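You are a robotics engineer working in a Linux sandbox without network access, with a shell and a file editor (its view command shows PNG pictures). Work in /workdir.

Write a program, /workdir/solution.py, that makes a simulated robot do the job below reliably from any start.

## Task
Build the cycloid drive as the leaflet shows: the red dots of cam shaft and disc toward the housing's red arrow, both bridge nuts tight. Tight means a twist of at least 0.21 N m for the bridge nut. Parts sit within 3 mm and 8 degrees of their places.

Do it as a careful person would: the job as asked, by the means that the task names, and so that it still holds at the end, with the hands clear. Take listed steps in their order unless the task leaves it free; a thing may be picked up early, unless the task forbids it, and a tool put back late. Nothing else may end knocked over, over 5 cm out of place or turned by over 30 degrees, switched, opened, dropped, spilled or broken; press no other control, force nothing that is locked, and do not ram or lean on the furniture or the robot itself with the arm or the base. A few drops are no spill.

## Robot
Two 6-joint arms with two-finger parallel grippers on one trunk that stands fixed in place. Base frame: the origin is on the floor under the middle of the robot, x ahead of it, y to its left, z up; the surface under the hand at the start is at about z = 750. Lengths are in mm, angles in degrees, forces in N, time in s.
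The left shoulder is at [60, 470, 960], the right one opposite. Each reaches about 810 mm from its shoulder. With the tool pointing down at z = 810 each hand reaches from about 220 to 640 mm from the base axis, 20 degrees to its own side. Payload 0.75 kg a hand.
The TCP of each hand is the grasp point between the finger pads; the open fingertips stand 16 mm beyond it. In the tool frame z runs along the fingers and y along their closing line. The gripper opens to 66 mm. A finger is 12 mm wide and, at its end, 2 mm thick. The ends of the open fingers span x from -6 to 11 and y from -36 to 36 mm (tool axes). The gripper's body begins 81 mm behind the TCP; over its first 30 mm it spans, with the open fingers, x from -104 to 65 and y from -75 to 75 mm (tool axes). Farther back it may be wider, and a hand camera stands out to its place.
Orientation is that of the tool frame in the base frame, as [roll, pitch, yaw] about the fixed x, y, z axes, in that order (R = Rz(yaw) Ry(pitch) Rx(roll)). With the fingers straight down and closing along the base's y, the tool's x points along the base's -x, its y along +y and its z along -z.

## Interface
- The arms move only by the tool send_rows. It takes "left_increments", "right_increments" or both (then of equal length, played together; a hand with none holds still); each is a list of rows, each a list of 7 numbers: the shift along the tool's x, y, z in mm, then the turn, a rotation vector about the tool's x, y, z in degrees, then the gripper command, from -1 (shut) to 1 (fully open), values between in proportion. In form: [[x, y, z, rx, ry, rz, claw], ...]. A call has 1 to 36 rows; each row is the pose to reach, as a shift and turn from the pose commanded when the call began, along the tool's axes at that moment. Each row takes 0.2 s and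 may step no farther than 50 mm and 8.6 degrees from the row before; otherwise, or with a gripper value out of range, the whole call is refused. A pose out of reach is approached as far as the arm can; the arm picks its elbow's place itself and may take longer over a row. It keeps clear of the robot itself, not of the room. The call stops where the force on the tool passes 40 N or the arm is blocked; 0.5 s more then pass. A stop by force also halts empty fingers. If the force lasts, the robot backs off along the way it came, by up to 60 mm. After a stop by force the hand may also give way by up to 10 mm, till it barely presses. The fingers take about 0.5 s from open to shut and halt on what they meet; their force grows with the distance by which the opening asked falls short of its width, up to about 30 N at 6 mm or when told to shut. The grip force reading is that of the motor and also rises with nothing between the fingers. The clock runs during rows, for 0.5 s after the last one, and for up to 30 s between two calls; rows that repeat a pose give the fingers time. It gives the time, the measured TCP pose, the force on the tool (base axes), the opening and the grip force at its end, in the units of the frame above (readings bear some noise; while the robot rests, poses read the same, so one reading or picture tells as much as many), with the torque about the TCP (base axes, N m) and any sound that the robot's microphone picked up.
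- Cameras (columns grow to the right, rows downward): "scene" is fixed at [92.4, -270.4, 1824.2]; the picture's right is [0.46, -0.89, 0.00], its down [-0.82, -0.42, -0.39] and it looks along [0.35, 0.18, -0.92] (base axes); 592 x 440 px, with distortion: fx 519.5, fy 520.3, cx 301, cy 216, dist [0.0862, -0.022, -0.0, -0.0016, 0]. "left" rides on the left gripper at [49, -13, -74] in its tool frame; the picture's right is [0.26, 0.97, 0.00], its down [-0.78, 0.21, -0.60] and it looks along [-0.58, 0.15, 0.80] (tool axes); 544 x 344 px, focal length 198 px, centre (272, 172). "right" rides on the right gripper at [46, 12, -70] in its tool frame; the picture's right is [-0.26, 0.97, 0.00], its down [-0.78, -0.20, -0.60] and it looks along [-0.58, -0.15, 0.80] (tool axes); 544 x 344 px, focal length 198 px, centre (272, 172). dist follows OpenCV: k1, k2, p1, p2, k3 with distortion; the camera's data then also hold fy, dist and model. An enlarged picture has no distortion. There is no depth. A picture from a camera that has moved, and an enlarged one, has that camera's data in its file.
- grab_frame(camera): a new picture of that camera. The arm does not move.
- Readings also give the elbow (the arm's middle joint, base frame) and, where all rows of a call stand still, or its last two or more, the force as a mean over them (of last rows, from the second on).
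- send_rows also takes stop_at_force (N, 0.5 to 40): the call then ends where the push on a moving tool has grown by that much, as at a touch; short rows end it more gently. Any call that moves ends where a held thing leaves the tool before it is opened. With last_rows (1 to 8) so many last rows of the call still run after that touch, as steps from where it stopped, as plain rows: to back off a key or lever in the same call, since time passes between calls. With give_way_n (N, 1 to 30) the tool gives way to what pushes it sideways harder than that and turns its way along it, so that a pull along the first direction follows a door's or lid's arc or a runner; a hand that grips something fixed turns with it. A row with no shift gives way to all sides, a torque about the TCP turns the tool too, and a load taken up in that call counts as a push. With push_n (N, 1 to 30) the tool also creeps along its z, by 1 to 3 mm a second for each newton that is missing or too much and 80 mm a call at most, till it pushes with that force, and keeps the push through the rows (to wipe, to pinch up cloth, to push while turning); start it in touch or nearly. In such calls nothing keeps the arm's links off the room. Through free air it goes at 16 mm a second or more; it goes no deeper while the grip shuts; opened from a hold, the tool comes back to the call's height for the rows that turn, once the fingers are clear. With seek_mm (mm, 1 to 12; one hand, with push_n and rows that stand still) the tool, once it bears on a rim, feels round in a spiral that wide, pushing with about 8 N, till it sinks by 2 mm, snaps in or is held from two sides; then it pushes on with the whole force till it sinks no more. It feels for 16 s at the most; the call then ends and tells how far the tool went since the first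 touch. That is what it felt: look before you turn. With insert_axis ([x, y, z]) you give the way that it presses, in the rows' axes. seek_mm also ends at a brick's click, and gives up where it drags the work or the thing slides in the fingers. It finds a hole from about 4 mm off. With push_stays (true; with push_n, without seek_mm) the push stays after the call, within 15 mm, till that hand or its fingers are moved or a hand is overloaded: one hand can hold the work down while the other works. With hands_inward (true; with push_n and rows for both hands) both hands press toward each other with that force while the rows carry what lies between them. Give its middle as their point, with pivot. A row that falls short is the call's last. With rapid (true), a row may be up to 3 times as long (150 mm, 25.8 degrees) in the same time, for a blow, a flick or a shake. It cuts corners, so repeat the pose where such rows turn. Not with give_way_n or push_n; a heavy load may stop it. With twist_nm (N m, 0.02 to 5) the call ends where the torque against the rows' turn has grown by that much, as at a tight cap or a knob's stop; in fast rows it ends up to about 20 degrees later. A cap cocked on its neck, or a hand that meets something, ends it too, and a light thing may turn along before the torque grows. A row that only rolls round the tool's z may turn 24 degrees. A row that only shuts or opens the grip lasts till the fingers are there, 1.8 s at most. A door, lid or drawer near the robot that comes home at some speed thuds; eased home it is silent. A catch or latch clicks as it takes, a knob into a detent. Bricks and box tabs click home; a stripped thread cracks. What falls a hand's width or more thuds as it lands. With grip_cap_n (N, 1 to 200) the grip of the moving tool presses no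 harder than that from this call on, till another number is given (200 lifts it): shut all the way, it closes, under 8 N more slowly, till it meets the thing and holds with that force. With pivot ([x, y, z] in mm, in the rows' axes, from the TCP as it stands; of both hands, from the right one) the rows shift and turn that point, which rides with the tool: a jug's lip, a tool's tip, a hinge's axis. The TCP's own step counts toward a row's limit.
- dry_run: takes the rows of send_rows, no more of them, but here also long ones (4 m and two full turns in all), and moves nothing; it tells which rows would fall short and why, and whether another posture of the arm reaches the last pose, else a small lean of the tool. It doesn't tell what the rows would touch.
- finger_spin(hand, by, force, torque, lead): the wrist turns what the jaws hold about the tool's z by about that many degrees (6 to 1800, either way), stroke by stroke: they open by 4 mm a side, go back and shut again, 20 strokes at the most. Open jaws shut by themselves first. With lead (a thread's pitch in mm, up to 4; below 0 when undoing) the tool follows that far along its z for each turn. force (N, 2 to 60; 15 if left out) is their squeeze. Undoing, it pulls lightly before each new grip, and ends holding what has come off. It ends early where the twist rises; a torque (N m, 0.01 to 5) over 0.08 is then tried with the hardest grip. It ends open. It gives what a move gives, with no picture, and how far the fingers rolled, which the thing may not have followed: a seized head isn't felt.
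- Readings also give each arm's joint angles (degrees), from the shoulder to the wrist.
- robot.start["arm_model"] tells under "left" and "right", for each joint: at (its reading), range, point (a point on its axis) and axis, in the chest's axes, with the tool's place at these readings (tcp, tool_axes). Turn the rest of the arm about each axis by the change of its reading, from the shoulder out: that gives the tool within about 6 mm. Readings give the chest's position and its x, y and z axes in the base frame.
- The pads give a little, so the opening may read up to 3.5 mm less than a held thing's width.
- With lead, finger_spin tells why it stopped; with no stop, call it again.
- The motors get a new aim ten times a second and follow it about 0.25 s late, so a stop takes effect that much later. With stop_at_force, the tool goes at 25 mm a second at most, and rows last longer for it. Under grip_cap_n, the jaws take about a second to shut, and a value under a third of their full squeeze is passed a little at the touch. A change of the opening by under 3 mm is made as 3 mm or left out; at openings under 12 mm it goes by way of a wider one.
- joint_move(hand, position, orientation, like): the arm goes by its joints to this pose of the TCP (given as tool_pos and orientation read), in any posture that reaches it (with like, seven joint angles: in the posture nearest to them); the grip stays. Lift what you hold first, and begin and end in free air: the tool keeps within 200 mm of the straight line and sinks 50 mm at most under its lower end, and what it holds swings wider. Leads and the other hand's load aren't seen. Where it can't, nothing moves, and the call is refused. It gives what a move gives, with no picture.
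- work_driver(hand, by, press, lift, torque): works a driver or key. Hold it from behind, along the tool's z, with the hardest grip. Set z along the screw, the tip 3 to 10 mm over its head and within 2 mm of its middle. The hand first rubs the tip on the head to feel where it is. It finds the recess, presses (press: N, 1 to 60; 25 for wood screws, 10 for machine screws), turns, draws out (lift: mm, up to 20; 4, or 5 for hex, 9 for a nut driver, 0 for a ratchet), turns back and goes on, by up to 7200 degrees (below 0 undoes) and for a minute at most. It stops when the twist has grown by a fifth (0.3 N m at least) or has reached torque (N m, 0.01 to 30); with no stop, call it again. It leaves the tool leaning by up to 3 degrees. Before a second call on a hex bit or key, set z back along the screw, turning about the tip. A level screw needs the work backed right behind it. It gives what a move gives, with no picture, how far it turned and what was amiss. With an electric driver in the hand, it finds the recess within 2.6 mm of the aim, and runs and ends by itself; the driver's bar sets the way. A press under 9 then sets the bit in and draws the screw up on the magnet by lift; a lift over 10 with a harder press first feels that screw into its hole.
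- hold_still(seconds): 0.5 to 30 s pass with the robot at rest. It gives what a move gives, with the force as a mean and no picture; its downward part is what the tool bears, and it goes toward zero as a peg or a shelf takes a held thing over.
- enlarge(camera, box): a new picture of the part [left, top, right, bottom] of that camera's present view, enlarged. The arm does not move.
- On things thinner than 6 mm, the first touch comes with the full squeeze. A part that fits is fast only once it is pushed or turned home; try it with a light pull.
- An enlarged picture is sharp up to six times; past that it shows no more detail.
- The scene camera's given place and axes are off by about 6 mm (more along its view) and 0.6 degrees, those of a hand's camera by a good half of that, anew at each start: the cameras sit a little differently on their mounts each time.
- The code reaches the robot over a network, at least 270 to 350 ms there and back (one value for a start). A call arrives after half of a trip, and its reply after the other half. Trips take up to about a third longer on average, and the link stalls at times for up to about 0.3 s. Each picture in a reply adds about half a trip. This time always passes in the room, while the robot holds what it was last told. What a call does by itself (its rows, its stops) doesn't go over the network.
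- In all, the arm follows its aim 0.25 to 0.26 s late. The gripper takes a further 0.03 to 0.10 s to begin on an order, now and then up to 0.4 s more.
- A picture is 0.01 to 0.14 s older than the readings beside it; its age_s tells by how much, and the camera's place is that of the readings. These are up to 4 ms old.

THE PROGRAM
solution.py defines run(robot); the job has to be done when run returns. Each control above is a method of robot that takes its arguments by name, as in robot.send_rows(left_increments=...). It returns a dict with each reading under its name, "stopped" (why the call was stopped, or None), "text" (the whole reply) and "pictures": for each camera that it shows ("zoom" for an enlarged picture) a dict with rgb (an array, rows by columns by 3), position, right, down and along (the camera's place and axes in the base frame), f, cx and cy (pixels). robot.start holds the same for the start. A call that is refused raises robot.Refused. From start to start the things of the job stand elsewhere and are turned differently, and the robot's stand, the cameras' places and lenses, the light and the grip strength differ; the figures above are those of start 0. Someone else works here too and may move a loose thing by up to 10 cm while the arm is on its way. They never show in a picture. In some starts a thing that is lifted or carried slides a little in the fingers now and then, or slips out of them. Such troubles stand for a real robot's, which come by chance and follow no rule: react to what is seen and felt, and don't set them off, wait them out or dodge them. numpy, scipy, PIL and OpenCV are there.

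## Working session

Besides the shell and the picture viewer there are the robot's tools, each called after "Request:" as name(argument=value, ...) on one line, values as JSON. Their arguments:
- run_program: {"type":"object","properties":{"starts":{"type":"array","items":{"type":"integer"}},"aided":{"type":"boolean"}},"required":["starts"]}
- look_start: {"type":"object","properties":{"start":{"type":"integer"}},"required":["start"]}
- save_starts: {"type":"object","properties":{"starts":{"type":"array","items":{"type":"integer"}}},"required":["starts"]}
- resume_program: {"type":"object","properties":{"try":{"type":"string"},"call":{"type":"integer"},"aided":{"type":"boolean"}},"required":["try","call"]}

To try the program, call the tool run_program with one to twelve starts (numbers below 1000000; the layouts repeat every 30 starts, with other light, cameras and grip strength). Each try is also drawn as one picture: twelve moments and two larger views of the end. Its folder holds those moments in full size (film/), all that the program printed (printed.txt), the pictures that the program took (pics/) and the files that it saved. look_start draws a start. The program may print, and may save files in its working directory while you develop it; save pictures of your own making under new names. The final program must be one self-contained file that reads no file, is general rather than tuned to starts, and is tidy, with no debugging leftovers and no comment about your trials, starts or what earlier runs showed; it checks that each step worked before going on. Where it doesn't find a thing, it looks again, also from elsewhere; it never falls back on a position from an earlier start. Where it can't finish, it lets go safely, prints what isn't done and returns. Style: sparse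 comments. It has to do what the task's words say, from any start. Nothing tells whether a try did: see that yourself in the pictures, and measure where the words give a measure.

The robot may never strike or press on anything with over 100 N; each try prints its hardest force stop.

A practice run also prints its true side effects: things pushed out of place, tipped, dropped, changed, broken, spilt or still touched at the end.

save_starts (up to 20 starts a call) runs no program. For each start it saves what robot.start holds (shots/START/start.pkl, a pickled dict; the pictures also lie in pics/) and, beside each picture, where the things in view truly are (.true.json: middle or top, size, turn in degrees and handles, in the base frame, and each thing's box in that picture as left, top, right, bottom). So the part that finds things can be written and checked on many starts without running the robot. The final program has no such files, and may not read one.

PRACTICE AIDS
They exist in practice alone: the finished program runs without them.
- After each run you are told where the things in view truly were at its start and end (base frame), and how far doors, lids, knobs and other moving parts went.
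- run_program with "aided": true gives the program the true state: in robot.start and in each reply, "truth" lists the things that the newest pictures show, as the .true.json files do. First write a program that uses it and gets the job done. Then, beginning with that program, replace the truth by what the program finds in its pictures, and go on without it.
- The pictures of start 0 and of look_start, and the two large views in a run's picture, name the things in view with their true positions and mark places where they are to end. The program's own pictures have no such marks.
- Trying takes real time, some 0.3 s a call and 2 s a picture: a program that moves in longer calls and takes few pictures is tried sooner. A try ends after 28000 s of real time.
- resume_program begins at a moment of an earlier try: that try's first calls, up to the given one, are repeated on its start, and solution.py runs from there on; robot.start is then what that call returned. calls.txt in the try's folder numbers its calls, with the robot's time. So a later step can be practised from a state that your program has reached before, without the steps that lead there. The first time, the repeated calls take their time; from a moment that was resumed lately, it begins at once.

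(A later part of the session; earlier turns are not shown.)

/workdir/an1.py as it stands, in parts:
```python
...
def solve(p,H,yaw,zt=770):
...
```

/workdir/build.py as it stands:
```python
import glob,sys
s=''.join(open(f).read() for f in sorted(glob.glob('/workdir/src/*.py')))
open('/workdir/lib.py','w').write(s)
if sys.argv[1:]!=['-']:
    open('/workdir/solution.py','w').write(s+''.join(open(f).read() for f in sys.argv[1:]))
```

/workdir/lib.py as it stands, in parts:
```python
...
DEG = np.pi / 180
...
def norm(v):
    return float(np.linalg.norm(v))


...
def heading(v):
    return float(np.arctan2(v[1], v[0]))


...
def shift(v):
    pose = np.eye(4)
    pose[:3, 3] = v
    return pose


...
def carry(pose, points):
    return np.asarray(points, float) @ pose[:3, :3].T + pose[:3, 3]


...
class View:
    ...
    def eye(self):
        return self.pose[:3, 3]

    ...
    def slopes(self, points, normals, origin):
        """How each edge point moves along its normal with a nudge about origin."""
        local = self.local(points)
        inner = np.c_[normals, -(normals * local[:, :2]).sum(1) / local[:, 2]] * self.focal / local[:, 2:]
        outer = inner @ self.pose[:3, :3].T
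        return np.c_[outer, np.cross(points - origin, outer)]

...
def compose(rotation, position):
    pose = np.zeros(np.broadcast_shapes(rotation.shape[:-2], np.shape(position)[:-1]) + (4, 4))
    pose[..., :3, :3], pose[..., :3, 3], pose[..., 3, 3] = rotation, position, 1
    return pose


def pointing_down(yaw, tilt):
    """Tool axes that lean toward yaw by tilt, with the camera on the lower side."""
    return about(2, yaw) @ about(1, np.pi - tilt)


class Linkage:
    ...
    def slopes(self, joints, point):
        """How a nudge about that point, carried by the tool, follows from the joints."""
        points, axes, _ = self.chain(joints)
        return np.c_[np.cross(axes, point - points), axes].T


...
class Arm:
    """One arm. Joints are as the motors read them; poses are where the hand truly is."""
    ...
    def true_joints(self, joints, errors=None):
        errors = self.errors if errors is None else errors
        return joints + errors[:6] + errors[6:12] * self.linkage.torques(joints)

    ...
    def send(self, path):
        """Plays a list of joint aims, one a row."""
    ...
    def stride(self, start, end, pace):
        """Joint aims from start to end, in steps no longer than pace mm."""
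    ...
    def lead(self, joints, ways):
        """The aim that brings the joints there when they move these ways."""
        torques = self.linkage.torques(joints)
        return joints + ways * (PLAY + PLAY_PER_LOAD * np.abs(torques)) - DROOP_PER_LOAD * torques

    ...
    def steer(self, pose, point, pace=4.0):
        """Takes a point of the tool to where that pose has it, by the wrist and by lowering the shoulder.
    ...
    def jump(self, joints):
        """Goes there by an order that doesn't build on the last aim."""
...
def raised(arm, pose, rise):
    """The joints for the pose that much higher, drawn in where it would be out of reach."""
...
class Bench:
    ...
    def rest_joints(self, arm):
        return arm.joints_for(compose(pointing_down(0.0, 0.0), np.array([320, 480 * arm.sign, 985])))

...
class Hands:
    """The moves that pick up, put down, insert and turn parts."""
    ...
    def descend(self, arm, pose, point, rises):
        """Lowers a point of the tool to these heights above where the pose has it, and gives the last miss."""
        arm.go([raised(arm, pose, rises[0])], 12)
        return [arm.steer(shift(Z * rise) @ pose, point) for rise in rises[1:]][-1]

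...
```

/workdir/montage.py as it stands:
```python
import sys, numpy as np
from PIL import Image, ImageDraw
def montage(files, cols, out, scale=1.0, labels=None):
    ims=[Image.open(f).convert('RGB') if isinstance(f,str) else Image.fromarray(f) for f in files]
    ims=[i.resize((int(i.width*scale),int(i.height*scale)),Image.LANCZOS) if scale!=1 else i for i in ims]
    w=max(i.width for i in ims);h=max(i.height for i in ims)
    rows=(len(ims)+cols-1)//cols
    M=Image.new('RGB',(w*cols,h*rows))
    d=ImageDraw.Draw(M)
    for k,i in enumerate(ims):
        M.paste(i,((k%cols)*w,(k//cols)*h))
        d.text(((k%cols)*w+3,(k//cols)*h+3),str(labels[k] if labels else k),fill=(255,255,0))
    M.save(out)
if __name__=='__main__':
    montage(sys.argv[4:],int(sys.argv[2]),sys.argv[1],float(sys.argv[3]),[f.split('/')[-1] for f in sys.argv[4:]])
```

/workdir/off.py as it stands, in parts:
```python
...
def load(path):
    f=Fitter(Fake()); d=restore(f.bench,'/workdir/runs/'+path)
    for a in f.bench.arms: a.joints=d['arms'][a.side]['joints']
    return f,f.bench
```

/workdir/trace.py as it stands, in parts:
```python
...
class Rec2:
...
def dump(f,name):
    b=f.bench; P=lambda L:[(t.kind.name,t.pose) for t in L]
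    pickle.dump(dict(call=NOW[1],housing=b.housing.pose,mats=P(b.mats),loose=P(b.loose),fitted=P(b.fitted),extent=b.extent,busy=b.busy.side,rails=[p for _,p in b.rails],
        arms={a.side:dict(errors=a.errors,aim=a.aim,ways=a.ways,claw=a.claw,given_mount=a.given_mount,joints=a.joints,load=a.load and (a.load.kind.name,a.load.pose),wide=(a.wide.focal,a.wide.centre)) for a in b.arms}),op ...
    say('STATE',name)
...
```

```bash
cd /workdir && cat > t9.py <<'E'
def make_go(mode):
    def go(self, stations, pace=45.0, onward=False):
        seen=self.aim - self.lead(self.joints, self.ways)
        if not onward: self.trim=None
        elif self.trim is None or mode<2: self.trim=seen
        else: self.trim=self.trim+(seen-self.trim)*np.where(self.ways!=0,0.5,0)
        trim=self.trim if onward else 0.0
        path, last = [self.aim], self.joints
        for joints, step in zip(stations, np.broadcast_to(pace, len(stations))):
            ways = np.where(np.abs(joints - last) > 0.02 * DEG, np.sign(joints - last), self.ways if mode==0 else 0)
            if mode==3 and onward: ways=np.clip((joints-last)/(np.array([.05,.05,.05,.2,.2,.2])*DEG),-1,1)
            if (ways != self.ways).any():
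                path += self.stride(path[-1], self.lead(last, ways) + trim, 45.0)
            path += self.stride(path[-1], self.lead(joints, ways) + trim, step)
            last, self.ways = joints, ways
        self.send(path[1:] + path[-1:])
    return go
def run(robot):
    R=Rec2(robot); H=Hands(R); b=H.bench; a=b.arms[0]
    for arm in b.arms: arm.jump(b.rest_joints(arm))
    rng=np.random.default_rng(0); out=[]; foot=np.array([3,0,30.])
    for rep in range(7):
      for p,tilt in (((429,-81,860),24),((400,0,860),14)):
        p=np.array(p,float)+rng.normal(size=3)*[8,8,0]; tool=compose(pointing_down(heading(p-a.linkage.shoulder)+rng.normal()*.3,tilt*DEG),p)
        for mode in range(4):
            Arm.go=make_go(mode)
            a.go([raised(a,tool,55)],30)
            miss=H.descend(a,tool,foot,(14,8,4)); n=0; low=miss[2]-4
            for rise in (3.3,2.6,2.0):
                if norm(miss[:2])>0.6: miss=a.steer(shift(Z*rise)@tool,foot); n+=1; low=max(low,miss[2]-rise)
            last=a.steer(shift(Z*-1)@tool,foot,2.0)
            out.append((mode,tilt,a.joints[2]/DEG,n,norm(miss[:2]),-low,norm(last[:2]),last[2]))
    pickle.dump(out,open('out.pkl','wb'))
import re
for n in ('steer',): pass
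E
python3 build.py trace.py t9.py
```

```text
(no output)
```

Request:
run_program(starts=[6,8,9], aided=true)

```text
start 6: the program ran to its end; ended at 680 s after 408 calls; force stops 0; side effects: none; picture: runs/032_start6/film.png
truly, at the start (base frame, mm): drive housing middle [476.0, -89.0, 786.0], turned -101.0 degrees; ring pin middle [601.0, 300.0, 771.0], turned -31.0 degrees; ring pin middle [506.0, 320.0, 763.0], turned -14.0 degrees; ring pin middle [414.0, 151.0, 771.0], turned -132.0 degrees; ring pin middle [478.0, 139.0, 771.0], turned -21.0 degrees; ring pin middle [386.0, 177.0, 771.0], turned -99.0 degrees; ring pin middle [407.0, 209.0, 771.0], turned 176.0 degrees; ring pin middle [602.0, 237.0, 771.0], turned 102.0 degrees; ring pin middle [376.0, 323.0, 763.0], turned -173.0 degrees; ring pin middle [566.0, 290.0, 771.0], turned -128.0 degrees; cam shaft middle [606.0, 111.0, 786.0], turned -171.0 degrees; bronze bush middle [421.0, 58.0, 764.0], turned 117.0 degrees; lobed disc middle [385.0, -296.0, 767.0], turned -177.0 degrees; output flange middle [439.0, -404.0, 779.0], turned 157.0 degrees; bridge plate middle [580.0, -403.0, 770.0], turned -89.0 degrees; bridge nut middle [386.0, 277.0, 765.0], turned 153.0 degrees
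truly, at the end (base frame, mm): drive housing middle [476.0, -89.0, 786.0], turned -101.0 degrees; ring pin middle [601.0, 300.0, 771.0], turned -31.0 degrees; ring pin middle [506.0, 320.0, 763.0], turned -14.0 degrees; ring pin middle [414.0, 151.0, 771.0], turned -132.0 degrees; ring pin middle [478.0, 139.0, 771.0], turned -21.0 degrees; ring pin middle [386.0, 177.0, 771.0], turned -99.0 degrees; ring pin middle [407.0, 209.0, 771.0], turned 176.0 degrees; ring pin middle [602.0, 237.0, 771.0], turned 102.0 degrees; ring pin middle [376.0, 323.0, 763.0], turned -173.0 degrees; ring pin middle [566.0, 290.0, 771.0], turned -128.0 degrees; cam shaft middle [606.0, 111.0, 786.0], turned -171.0 degrees; bronze bush middle [421.0, 58.0, 764.0], turned 117.0 degrees; lobed disc middle [385.0, -296.0, 767.0], turned -177.0 degrees; output flange middle [439.0, -404.0, 779.0], turned 157.0 degrees; bridge plate middle [580.0, -403.0, 770.0], turned -89.0 degrees; bridge nut middle [386.0, 277.0, 765.0], turned 153.0 degrees

start 8: the program ran to its end; ended at 647 s after 380 calls; force stops 0; side effects: none; picture: runs/032_start8/film.png
truly, at the start (base frame, mm): drive housing middle [462.0, -126.0, 786.0], turned 28.0 degrees; ring pin middle [386.0, 90.0, 771.0], turned -135.0 degrees; ring pin middle [585.0, 191.0, 771.0], turned 119.0 degrees; ring pin middle [421.0, 103.0, 771.0], turned -86.0 degrees; ring pin middle [387.0, 146.0, 771.0], turned 177.0 degrees; ring pin middle [459.0, 271.0, 763.0], turned -57.0 degrees; ring pin middle [515.0, 111.0, 771.0], turned 83.0 degrees; ring pin middle [438.0, 189.0, 771.0], turned 129.0 degrees; ring pin middle [535.0, 190.0, 771.0], turned -44.0 degrees; ring pin middle [494.0, 150.0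, 771.0], turned 16.0 degrees; cam shaft middle [601.0, 60.0, 786.0], turned 93.0 degrees; bronze bush middle [493.0, 13.0, 765.0], turned 143.0 degrees; lobed disc middle [468.0, -363.0, 768.0], turned 100.0 degrees; output flange middle [488.0, -507.0, 779.0], turned -6.0 degrees; bridge plate middle [559.0, -415.0, 770.0], turned -84.0 degrees; bridge nut middle [562.0, 241.0, 765.0], turned -146.0 degrees
truly, at the end (base frame, mm): drive housing middle [462.0, -126.0, 786.0], turned 28.0 degrees; ring pin middle [386.0, 90.0, 771.0], turned -135.0 degrees; ring pin middle [585.0, 191.0, 771.0], turned 119.0 degrees; ring pin middle [421.0, 103.0, 771.0], turned -86.0 degrees; ring pin middle [387.0, 146.0, 771.0], turned 177.0 degrees; ring pin middle [459.0, 271.0, 763.0], turned -57.0 degrees; ring pin middle [515.0, 111.0, 771.0], turned 83.0 degrees; ring pin middle [438.0, 189.0, 771.0], turned 129.0 degrees; ring pin middle [535.0, 190.0, 771.0], turned -44.0 degrees; ring pin middle [494.0, 150.0, 771.0], turned 16.0 degrees; cam shaft middle [601.0, 60.0, 786.0], turned 93.0 degrees; lobed disc middle [468.0, -363.0, 768.0], turned 100.0 degrees; output flange middle [488.0, -507.0, 779.0], turned -6.0 degrees; bridge plate middle [559.0, -415.0, 770.0], turned -84.0 degrees; bridge nut middle [562.0, 241.0, 765.0], turned -146.0 degrees; bridge nut middle [583.0, 130.0, 765.0], turned -90.0 degrees

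start 9: the program ran to its end; ended at 673 s after 392 calls; force stops 0; side effects: none; picture: runs/032_start9/film.png
truly, at the start (base frame, mm): drive housing middle [479.0, -132.0, 786.0], turned 87.0 degrees; ring pin middle [446.0, 148.0, 771.0], turned 154.0 degrees; ring pin middle [407.0, 264.0, 771.0], turned 31.0 degrees; ring pin middle [497.0, 186.0, 771.0], turned -21.0 degrees; ring pin middle [534.0, 173.0, 771.0], turned 9.0 degrees; ring pin middle [525.0, 144.0, 771.0], turned -127.0 degrees; ring pin middle [566.0, 216.0, 771.0], turned 110.0 degrees; ring pin middle [478.0, 142.0, 771.0], turned 82.0 degrees; ring pin middle [601.0, 262.0, 771.0], turned 150.0 degrees; ring pin middle [389.0, 217.0, 771.0], turned 89.0 degrees; cam shaft middle [488.0, 81.0, 786.0], turned -158.0 degrees; bronze bush middle [608.0, 58.0, 764.0], turned -9.0 degrees; lobed disc middle [385.0, -322.0, 768.0], turned -160.0 degrees; output flange middle [442.0, -468.0, 779.0], turned -82.0 degrees; bridge plate middle [562.0, -435.0, 770.0], turned -97.0 degrees; bridge nut middle [591.0, 306.0, 765.0], turned 59.0 degrees
truly, at the end (base frame, mm): drive housing middle [479.0, -132.0, 786.0], turned 87.0 degrees; ring pin middle [446.0, 148.0, 771.0], turned 154.0 degrees; ring pin middle [407.0, 264.0, 771.0], turned 31.0 degrees; ring pin middle [497.0, 186.0, 771.0], turned -21.0 degrees; ring pin middle [534.0, 173.0, 771.0], turned 9.0 degrees; ring pin middle [525.0, 144.0, 771.0], turned -127.0 degrees; ring pin middle [566.0, 216.0, 771.0], turned 110.0 degrees; ring pin middle [478.0, 142.0, 771.0], turned 82.0 degrees; ring pin middle [601.0, 262.0, 771.0], turned 150.0 degrees; ring pin middle [389.0, 217.0, 771.0], turned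 89.0 degrees; cam shaft middle [488.0, 81.0, 786.0], turned -158.0 degrees; bronze bush middle [608.0, 58.0, 764.0], turned -9.0 degrees; lobed disc middle [385.0, -322.0, 768.0], turned -160.0 degrees; output flange middle [442.0, -468.0, 779.0], turned -82.0 degrees; bridge plate middle [562.0, -435.0, 770.0], turned -97.0 degrees; bridge nut middle [591.0, 306.0, 765.0], turned 59.0 degrees
```

```bash
cd /workdir; cat > st2.py <<'E'
import pickle,glob,sys,numpy as np
np.set_printoptions(precision=2,suppress=True,linewidth=200)
D=np.concatenate([pickle.load(open(f,'rb')) for f in glob.glob(f'runs/{sys.argv[1]}_*/out.pkl')])
for t in np.unique(D[:,1]):
  for m in np.unique(D[:,0]):
    d=D[(D[:,0]==m)&(D[:,1]==t)]
    print(t,m,len(d),'bend %.0f n %.1f'%(d[:,2].mean(),d[:,3].mean()),'miss',np.percentile(d[:,4],[50,90]),'lowest',np.percentile(d[:,5],[0,10,50]),'after',np.percentile(d[:,6],[50,75,90,100]),'z',d[:,7].mean().round(1),d[:,7].std().round(1))
E
python3 st2.py 032
```

```text
14.0 0.0 21 bend 54 n 2.1 miss [0.65 1.46] lowest [-2.05 -1.58  1.17] after [0.86 1.22 1.45 2.46] z -0.4 1.1
14.0 1.0 21 bend 53 n 2.1 miss [0.56 1.75] lowest [-0.29  0.11  1.63] after [1.2  1.65 2.1  2.59] z -0.5 1.5
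14.0 2.0 21 bend 53 n 1.3 miss [0.5  1.04] lowest [-0.32  0.97  3.52] after [0.96 1.48 1.99 2.58] z -0.8 1.3
14.0 3.0 21 bend 53 n 1.0 miss [0.43 0.59] lowest [0.64 1.92 3.24] after [0.77 1.62 1.73 2.56] z -0.4 1.3
24.0 0.0 21 bend 26 n 2.2 miss [0.7  1.44] lowest [-3.59 -2.91 -0.3 ] after [0.79 0.98 1.52 2.51] z -0.3 1.4
24.0 1.0 21 bend 25 n 2.4 miss [0.57 1.87] lowest [-6.62 -3.13  0.03] after [0.89 1.27 1.73 2.44] z 0.5 2.2
24.0 2.0 21 bend 23 n 2.4 miss [0.72 4.02] lowest [-12.37  -1.54   2.58] after [1.67 2.72 3.55 7.27] z -1.6 6.0
24.0 3.0 21 bend 23 n 2.3 miss [1.81 5.13] lowest [-19.12   1.17   3.06] after [2.26 3.47 4.12 6.55] z -1.5 7.3
```

```bash
cd /workdir && cat > t9.py <<'E'
_go=Arm.go
def jog(a,step,mode,pace=4.0):
    soft=np.array([.05,.05,.05,.2,.2,.2])*DEG*(1,1,2,1)[mode]
    ways=np.clip(step/soft,-1,1)
    seen=a.aim-a.lead(a.joints,a.ways)
    if mode==3 and a.trim is not None: seen[3:]=(a.trim+(seen-a.trim)*np.where(a.ways!=0,0.5,0))[3:]
    a.trim=seen
    start=a.lead(a.joints,ways)+seen; a.ways=ways
    path=a.stride(a.aim,start,45.0)+a.stride(start,start+step,pace)
    a.send(path+path[-1:])
def arc_miss(a,goal,point):
    at=carry(a.tool,point); S=a.linkage.slopes(a.true_joints(a.joints),at); miss=goal-at
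    drop=miss[2]/S[2,1]
    return (miss-S[:3,1]*drop)[:2],drop,S
def run(robot):
    R=Rec2(robot); H=Hands(R); b=H.bench; a=b.arms[0]
    for arm in b.arms: arm.jump(b.rest_joints(arm))
    rng=np.random.default_rng(0); out=[]; foot=np.array([3,0,30.])
    for rep in range(7):
      for p,tilt in (((420,-70,860),25),((400,0,860),14)):
        p=np.array(p,float)+rng.normal(size=3)*[5,5,0]; tool=compose(pointing_down(heading(p-a.linkage.shoulder)+rng.normal()*.3,tilt*DEG),p)
        goal=carry(tool,foot)
        for mode in range(4):
            a.go([raised(a,tool,55)],30); a.trim=None
            if mode==0:
                miss=H.descend(a,tool,foot,(14,8,4)); n=0; low=miss[2]-4
                for rise in (3.3,2.6,2.0):
                    if norm(miss[:2])>0.6: miss=a.steer(shift(Z*rise)@tool,foot); n+=1; low=max(low,miss[2]-rise)
                last=a.steer(shift(Z*-1)@tool,foot,2.0)
            else:
                a.go([raised(a,tool,13)],12); low=-99; n=0
                for k in range(6):
                    miss,drop,S=arc_miss(a,goal,foot); h=carry(a.tool,foot)[2]-goal[2]; low=max(low,-h)
                    if norm(miss)<0.5 and h<8 or k==5: break
                    step=np.zeros(6); W=S[:2,3:5]-np.outer(S[:2,1],S[2,3:5])/S[2,1]
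                    step[3:5]=np.linalg.solve(W,miss)
                    if h>8: step[1]=drop*(h-6)/h
                    jog(a,step,mode); n+=1
                jog(a,np.eye(6)[1]*drop*(h+1)/h,mode,2.0)
                m,_,_=arc_miss(a,goal,foot); last=np.r_[m,goal[2]-1-carry(a.tool,foot)[2]]
            out.append((mode,tilt,a.joints[2]/DEG,n,norm(miss[:2]),-low,norm(last[:2]),last[2]))
    pickle.dump(out,open('out.pkl','wb'))
E
python3 build.py trace.py t9.py
```

```text
(no output)
```

Request:
run_program(starts=[6,38,39], aided=true)

```text
start 6: the program ran to its end; ended at 610 s after 359 calls; force stops 0; side effects: none; picture: runs/033_start6/film.png
truly, at the start (base frame, mm): drive housing middle [476.0, -89.0, 786.0], turned -101.0 degrees; ring pin middle [601.0, 300.0, 771.0], turned -31.0 degrees; ring pin middle [506.0, 320.0, 763.0], turned -14.0 degrees; ring pin middle [414.0, 151.0, 771.0], turned -132.0 degrees; ring pin middle [478.0, 139.0, 771.0], turned -21.0 degrees; ring pin middle [386.0, 177.0, 771.0], turned -99.0 degrees; ring pin middle [407.0, 209.0, 771.0], turned 176.0 degrees; ring pin middle [602.0, 237.0, 771.0], turned 102.0 degrees; ring pin middle [376.0, 323.0, 763.0], turned -173.0 degrees; ring pin middle [566.0, 290.0, 771.0], turned -128.0 degrees; cam shaft middle [606.0, 111.0, 786.0], turned -171.0 degrees; bronze bush middle [421.0, 58.0, 764.0], turned 117.0 degrees; lobed disc middle [385.0, -296.0, 767.0], turned -177.0 degrees; output flange middle [439.0, -404.0, 779.0], turned 157.0 degrees; bridge plate middle [580.0, -403.0, 770.0], turned -89.0 degrees; bridge nut middle [386.0, 277.0, 765.0], turned 153.0 degrees
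truly, at the end (base frame, mm): drive housing middle [476.0, -89.0, 786.0], turned -101.0 degrees; ring pin middle [601.0, 300.0, 771.0], turned -31.0 degrees; ring pin middle [506.0, 320.0, 763.0], turned -14.0 degrees; ring pin middle [414.0, 151.0, 771.0], turned -132.0 degrees; ring pin middle [478.0, 139.0, 771.0], turned -21.0 degrees; ring pin middle [386.0, 177.0, 771.0], turned -99.0 degrees; ring pin middle [407.0, 209.0, 771.0], turned 176.0 degrees; ring pin middle [602.0, 237.0, 771.0], turned 102.0 degrees; ring pin middle [376.0, 323.0, 763.0], turned -173.0 degrees; ring pin middle [566.0, 290.0, 771.0], turned -128.0 degrees; cam shaft middle [606.0, 111.0, 786.0], turned -171.0 degrees; bronze bush middle [421.0, 58.0, 764.0], turned 117.0 degrees; lobed disc middle [385.0, -296.0, 767.0], turned -177.0 degrees; output flange middle [439.0, -404.0, 779.0], turned 157.0 degrees; bridge plate middle [580.0, -403.0, 770.0], turned -89.0 degrees; bridge nut middle [386.0, 277.0, 765.0], turned 153.0 degrees

start 38: the program ran to its end; ended at 631 s after 366 calls; force stops 0; side effects: none; picture: runs/033_start38/film.png
truly, at the start (base frame, mm): drive housing middle [462.0, -126.0, 786.0], turned 28.0 degrees; ring pin middle [386.0, 90.0, 771.0], turned -135.0 degrees; ring pin middle [585.0, 191.0, 771.0], turned 119.0 degrees; ring pin middle [421.0, 103.0, 771.0], turned -86.0 degrees; ring pin middle [387.0, 146.0, 771.0], turned 177.0 degrees; ring pin middle [459.0, 271.0, 763.0], turned -57.0 degrees; ring pin middle [515.0, 111.0, 771.0], turned 83.0 degrees; ring pin middle [438.0, 189.0, 771.0], turned 129.0 degrees; ring pin middle [535.0, 190.0, 771.0], turned -44.0 degrees; ring pin middle [494.0, 150.0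, 771.0], turned 16.0 degrees; cam shaft middle [601.0, 60.0, 786.0], turned 93.0 degrees; bronze bush middle [493.0, 13.0, 765.0], turned 143.0 degrees; lobed disc middle [468.0, -363.0, 768.0], turned 100.0 degrees; output flange middle [488.0, -507.0, 779.0], turned -6.0 degrees; bridge plate middle [559.0, -415.0, 770.0], turned -84.0 degrees; bridge nut middle [562.0, 241.0, 765.0], turned -146.0 degrees
truly, at the end (base frame, mm): drive housing middle [462.0, -126.0, 786.0], turned 28.0 degrees; ring pin middle [386.0, 90.0, 771.0], turned -135.0 degrees; ring pin middle [585.0, 191.0, 771.0], turned 119.0 degrees; ring pin middle [421.0, 103.0, 771.0], turned -86.0 degrees; ring pin middle [387.0, 146.0, 771.0], turned 177.0 degrees; ring pin middle [459.0, 271.0, 763.0], turned -57.0 degrees; ring pin middle [515.0, 111.0, 771.0], turned 83.0 degrees; ring pin middle [438.0, 189.0, 771.0], turned 129.0 degrees; ring pin middle [535.0, 190.0, 771.0], turned -44.0 degrees; ring pin middle [494.0, 150.0, 771.0], turned 16.0 degrees; cam shaft middle [601.0, 60.0, 786.0], turned 93.0 degrees; bronze bush middle [493.0, 13.0, 765.0], turned 143.0 degrees; lobed disc middle [468.0, -363.0, 768.0], turned 100.0 degrees; output flange middle [488.0, -507.0, 779.0], turned -6.0 degrees; bridge plate middle [559.0, -415.0, 770.0], turned -84.0 degrees; bridge nut middle [562.0, 241.0, 765.0], turned -146.0 degrees

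start 39: the program ran to its end; ended at 644 s after 363 calls; force stops 0; side effects: none; picture: runs/033_start39/film.png
truly, at the start (base frame, mm): drive housing middle [479.0, -132.0, 786.0], turned 87.0 degrees; ring pin middle [446.0, 148.0, 771.0], turned 154.0 degrees; ring pin middle [407.0, 264.0, 771.0], turned 31.0 degrees; ring pin middle [497.0, 186.0, 771.0], turned -21.0 degrees; ring pin middle [534.0, 173.0, 771.0], turned 9.0 degrees; ring pin middle [525.0, 144.0, 771.0], turned -127.0 degrees; ring pin middle [566.0, 216.0, 771.0], turned 110.0 degrees; ring pin middle [478.0, 142.0, 771.0], turned 82.0 degrees; ring pin middle [601.0, 262.0, 771.0], turned 150.0 degrees; ring pin middle [389.0, 217.0, 771.0], turned 89.0 degrees; cam shaft middle [488.0, 81.0, 786.0], turned -158.0 degrees; bronze bush middle [608.0, 58.0, 764.0], turned -9.0 degrees; lobed disc middle [385.0, -322.0, 768.0], turned -160.0 degrees; output flange middle [442.0, -468.0, 779.0], turned -82.0 degrees; bridge plate middle [562.0, -435.0, 770.0], turned -97.0 degrees; bridge nut middle [591.0, 306.0, 765.0], turned 59.0 degrees
truly, at the end (base frame, mm): drive housing middle [479.0, -132.0, 786.0], turned 87.0 degrees; ring pin middle [446.0, 148.0, 771.0], turned 154.0 degrees; ring pin middle [407.0, 264.0, 771.0], turned 31.0 degrees; ring pin middle [497.0, 186.0, 771.0], turned -21.0 degrees; ring pin middle [534.0, 173.0, 771.0], turned 9.0 degrees; ring pin middle [525.0, 144.0, 771.0], turned -127.0 degrees; ring pin middle [566.0, 216.0, 771.0], turned 110.0 degrees; ring pin middle [478.0, 142.0, 771.0], turned 82.0 degrees; ring pin middle [601.0, 262.0, 771.0], turned 150.0 degrees; ring pin middle [389.0, 217.0, 771.0], turned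 89.0 degrees; cam shaft middle [488.0, 81.0, 786.0], turned -158.0 degrees; bronze bush middle [608.0, 58.0, 764.0], turned -9.0 degrees; lobed disc middle [385.0, -322.0, 768.0], turned -160.0 degrees; output flange middle [442.0, -468.0, 779.0], turned -82.0 degrees; bridge plate middle [562.0, -435.0, 770.0], turned -97.0 degrees; bridge nut middle [591.0, 306.0, 765.0], turned 59.0 degrees
```

```bash
cd /workdir; python3 st2.py 033
```

```text
14.0 0.0 21 bend 53 n 1.8 miss [0.5  2.01] lowest [-1.07 -0.79  1.53] after [0.9  1.36 1.59 3.04] z -0.6 1.3
14.0 1.0 21 bend 53 n 3.0 miss [0.34 1.29] lowest [1.73 3.82 4.95] after [0.97 1.18 1.32 1.96] z -0.5 1.4
14.0 2.0 21 bend 53 n 3.2 miss [0.44 0.98] lowest [3.62 4.39 5.53] after [0.77 1.12 1.34 2.08] z 0.1 1.7
14.0 3.0 21 bend 53 n 3.3 miss [0.4  0.59] lowest [3.29 3.5  5.84] after [0.84 0.99 1.52 1.91] z -0.1 1.6
25.0 0.0 21 bend 38 n 2.3 miss [0.55 1.14] lowest [-1.59 -1.25  0.25] after [0.61 1.   1.45 2.15] z -0.6 1.0
25.0 1.0 21 bend 37 n 3.4 miss [0.42 0.76] lowest [0.8  1.79 4.81] after [0.53 1.05 1.29 2.32] z 0.0 2.1
25.0 2.0 21 bend 37 n 3.7 miss [0.46 1.05] lowest [1.51 2.37 5.17] after [1.08 1.54 2.06 2.92] z 0.1 2.1
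25.0 3.0 21 bend 37 n 2.9 miss [0.34 0.48] lowest [-0.58  3.59  5.53] after [0.71 0.92 1.01 1.16] z -0.2 2.4
```

```bash
cd /workdir && grep -h "see measure" runs/024_*/trace.txt | awk '{print}' | sed 's/  */ /g' | awk '{ for(i=1;i<=NF;i++) if($i=="sc") s=$(i+1); if (s<0.68) print }' | cut -c1-120 | head -60; grep -n "measure False" runs/024_*/trace.txt | cut -c1-120
```

```text
 439 #216 see measure ring pin k20 sc 0.47 sh 0.68 d [ 0.33 0.23 -4.57 2.28 1.36 0.2 ]
 590 #290 see measure ring pin k30 sc 0.49 sh 0.74 d [ 0.35 -0.64 -0.43 -1.58 -0.14 -0.86]
 1356 #682 see measure cam shaft k71 sc 0.66 sh 0.62 d [-1.18 0.47 0.21 1.36 1.66 -6.79]
 1489 #752 see measure cam shaft k98 sc 0.62 sh 0.28 d [ 0.19 0.62 1.16 -0.32 0.05 5.14]
 598 #302 see measure ring pin k35 sc 0.63 sh 0.73 d [ 0.22 -0.71 -0.59 -1.96 0.89 -0.27]
 2203 #1211 see measure cam shaft k104 sc 0.57 sh 0.43 d [ 0.39 0.44 -0.87 -0.31 0.76 -0.26]
 790 #411 see measure cam shaft k61 sc 0.65 sh 0.76 d [-0.71 0.45 1.92 0.92 1.02 -4.68]
 966 #494 see measure cam shaft k91 sc 0.63 sh 0.28 d [ 0.08 0.18 0.61 -0.91 0.85 -1.93]
 617 #301 see measure ring pin k42 sc 0.52 sh 0.74 d [-0.5 -0.33 -1.57 0.13 -0.21 -0.06]
runs/024_start10/trace.txt:87:   451 #225   measure False ring pin yaw -150.0 
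```

```bash
cd /workdir && grep -B1 "  grip .* None" runs/024_*/trace.txt | grep -v '^--' | sed 's/  */ /g; s/trace.txt//; s/runs.024_//' | cut -c1-140 | head -60
```

```text
start1/- 980 #483 steer [-0.12 -0.84 -0.06] F[-10. -8. 3.] op26.1
start1/: 986 #486 grip right cam shaft [469. 75. 761.] lean 90 tilt 45 None F[ 9. 9. -4.] op26.1
start10/- 736 #357 see grip ring pin k43 sc 0.39 sh 1.00 d [0. 0. 0. 0. 0. 0.]
start10/: 736 #357 grip left ring pin [207. 258. 756.] lean 90 tilt 52 None F[-0. -0. 3.] op27.7
start3/- 1621 #889 see grip ring pin k60 sc 0.00 sh 0.00 d [0. 0. 0. 0. 0. 0.]
start3/: 1621 #889 grip right ring pin [351. 59. 756.] lean 90 tilt 45 None F[ 9. -0. 3.] op27.6
start6/- 307 #157 see grip ring pin k4 sc 0.32 sh 1.00 d [0. 0. 0. 0. 0. 0.]
start6/: 307 #157 grip left ring pin [376. 323. 763.] lean 0 tilt 21 None F[ 1. -1. 3.] op27.7
```

```bash
cd /workdir && ls runs/024_start10/k0{20,21,22,23,30,43}* ; python3 montage.py v/m.png 4 0.7 runs/024_start10/k020* runs/024_start10/k021* runs/024_start10/k022* runs/024_start10/k030* runs/024_start10/k043* runs/024_start3/k060* runs/024_start6/k004* runs/024_start5/k042*; sed -n 80,87p runs/024_start10/trace.txt | cut -c1-150
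```

```text
runs/024_start10/k020_measure.jpg
runs/024_start10/k021_sight_housing.jpg
runs/024_start10/k022_measure.jpg
runs/024_start10/k023_sight_housing.jpg
runs/024_start10/k030_measure.jpg
runs/024_start10/k043_grip.jpg
   439 #216   see measure ring pin k20 sc 0.47 sh 0.68 d [ 0.33  0.23 -4.57  2.28  1.36  0.2 ]
   442 #218   see sight_housing housing k21 sc 0.90 sh 0.68 d [ 0.31  0.07 -0.13 -0.03  0.03  0.01]
   442 #219   see measure ring pin k22 sc 0.86 sh 0.79 d [ -0.91   0.04   3.75 -10.16   0.22   5.2 ]
   445 #221   see sight_housing housing k23 sc 0.84 sh 0.61 d [ 0.09 -0.6   0.12 -0.12  0.01 -0.02]
   445 #222   see measure ring pin k24 sc 0.83 sh 0.78 d [  0.69  -0.37   2.87 -10.89  -2.64   3.88]
   451 #224   see sight_housing housing k25 sc 0.89 sh 0.53 d [-0.45  0.08  0.03 -0.03 -0.1   0.09]
   451 #225   see measure ring pin k26 sc 0.70 sh 0.76 d [-1.26  0.91  1.82 -6.77  0.59  3.82]
   451 #225   measure False ring pin yaw -150.0 
```

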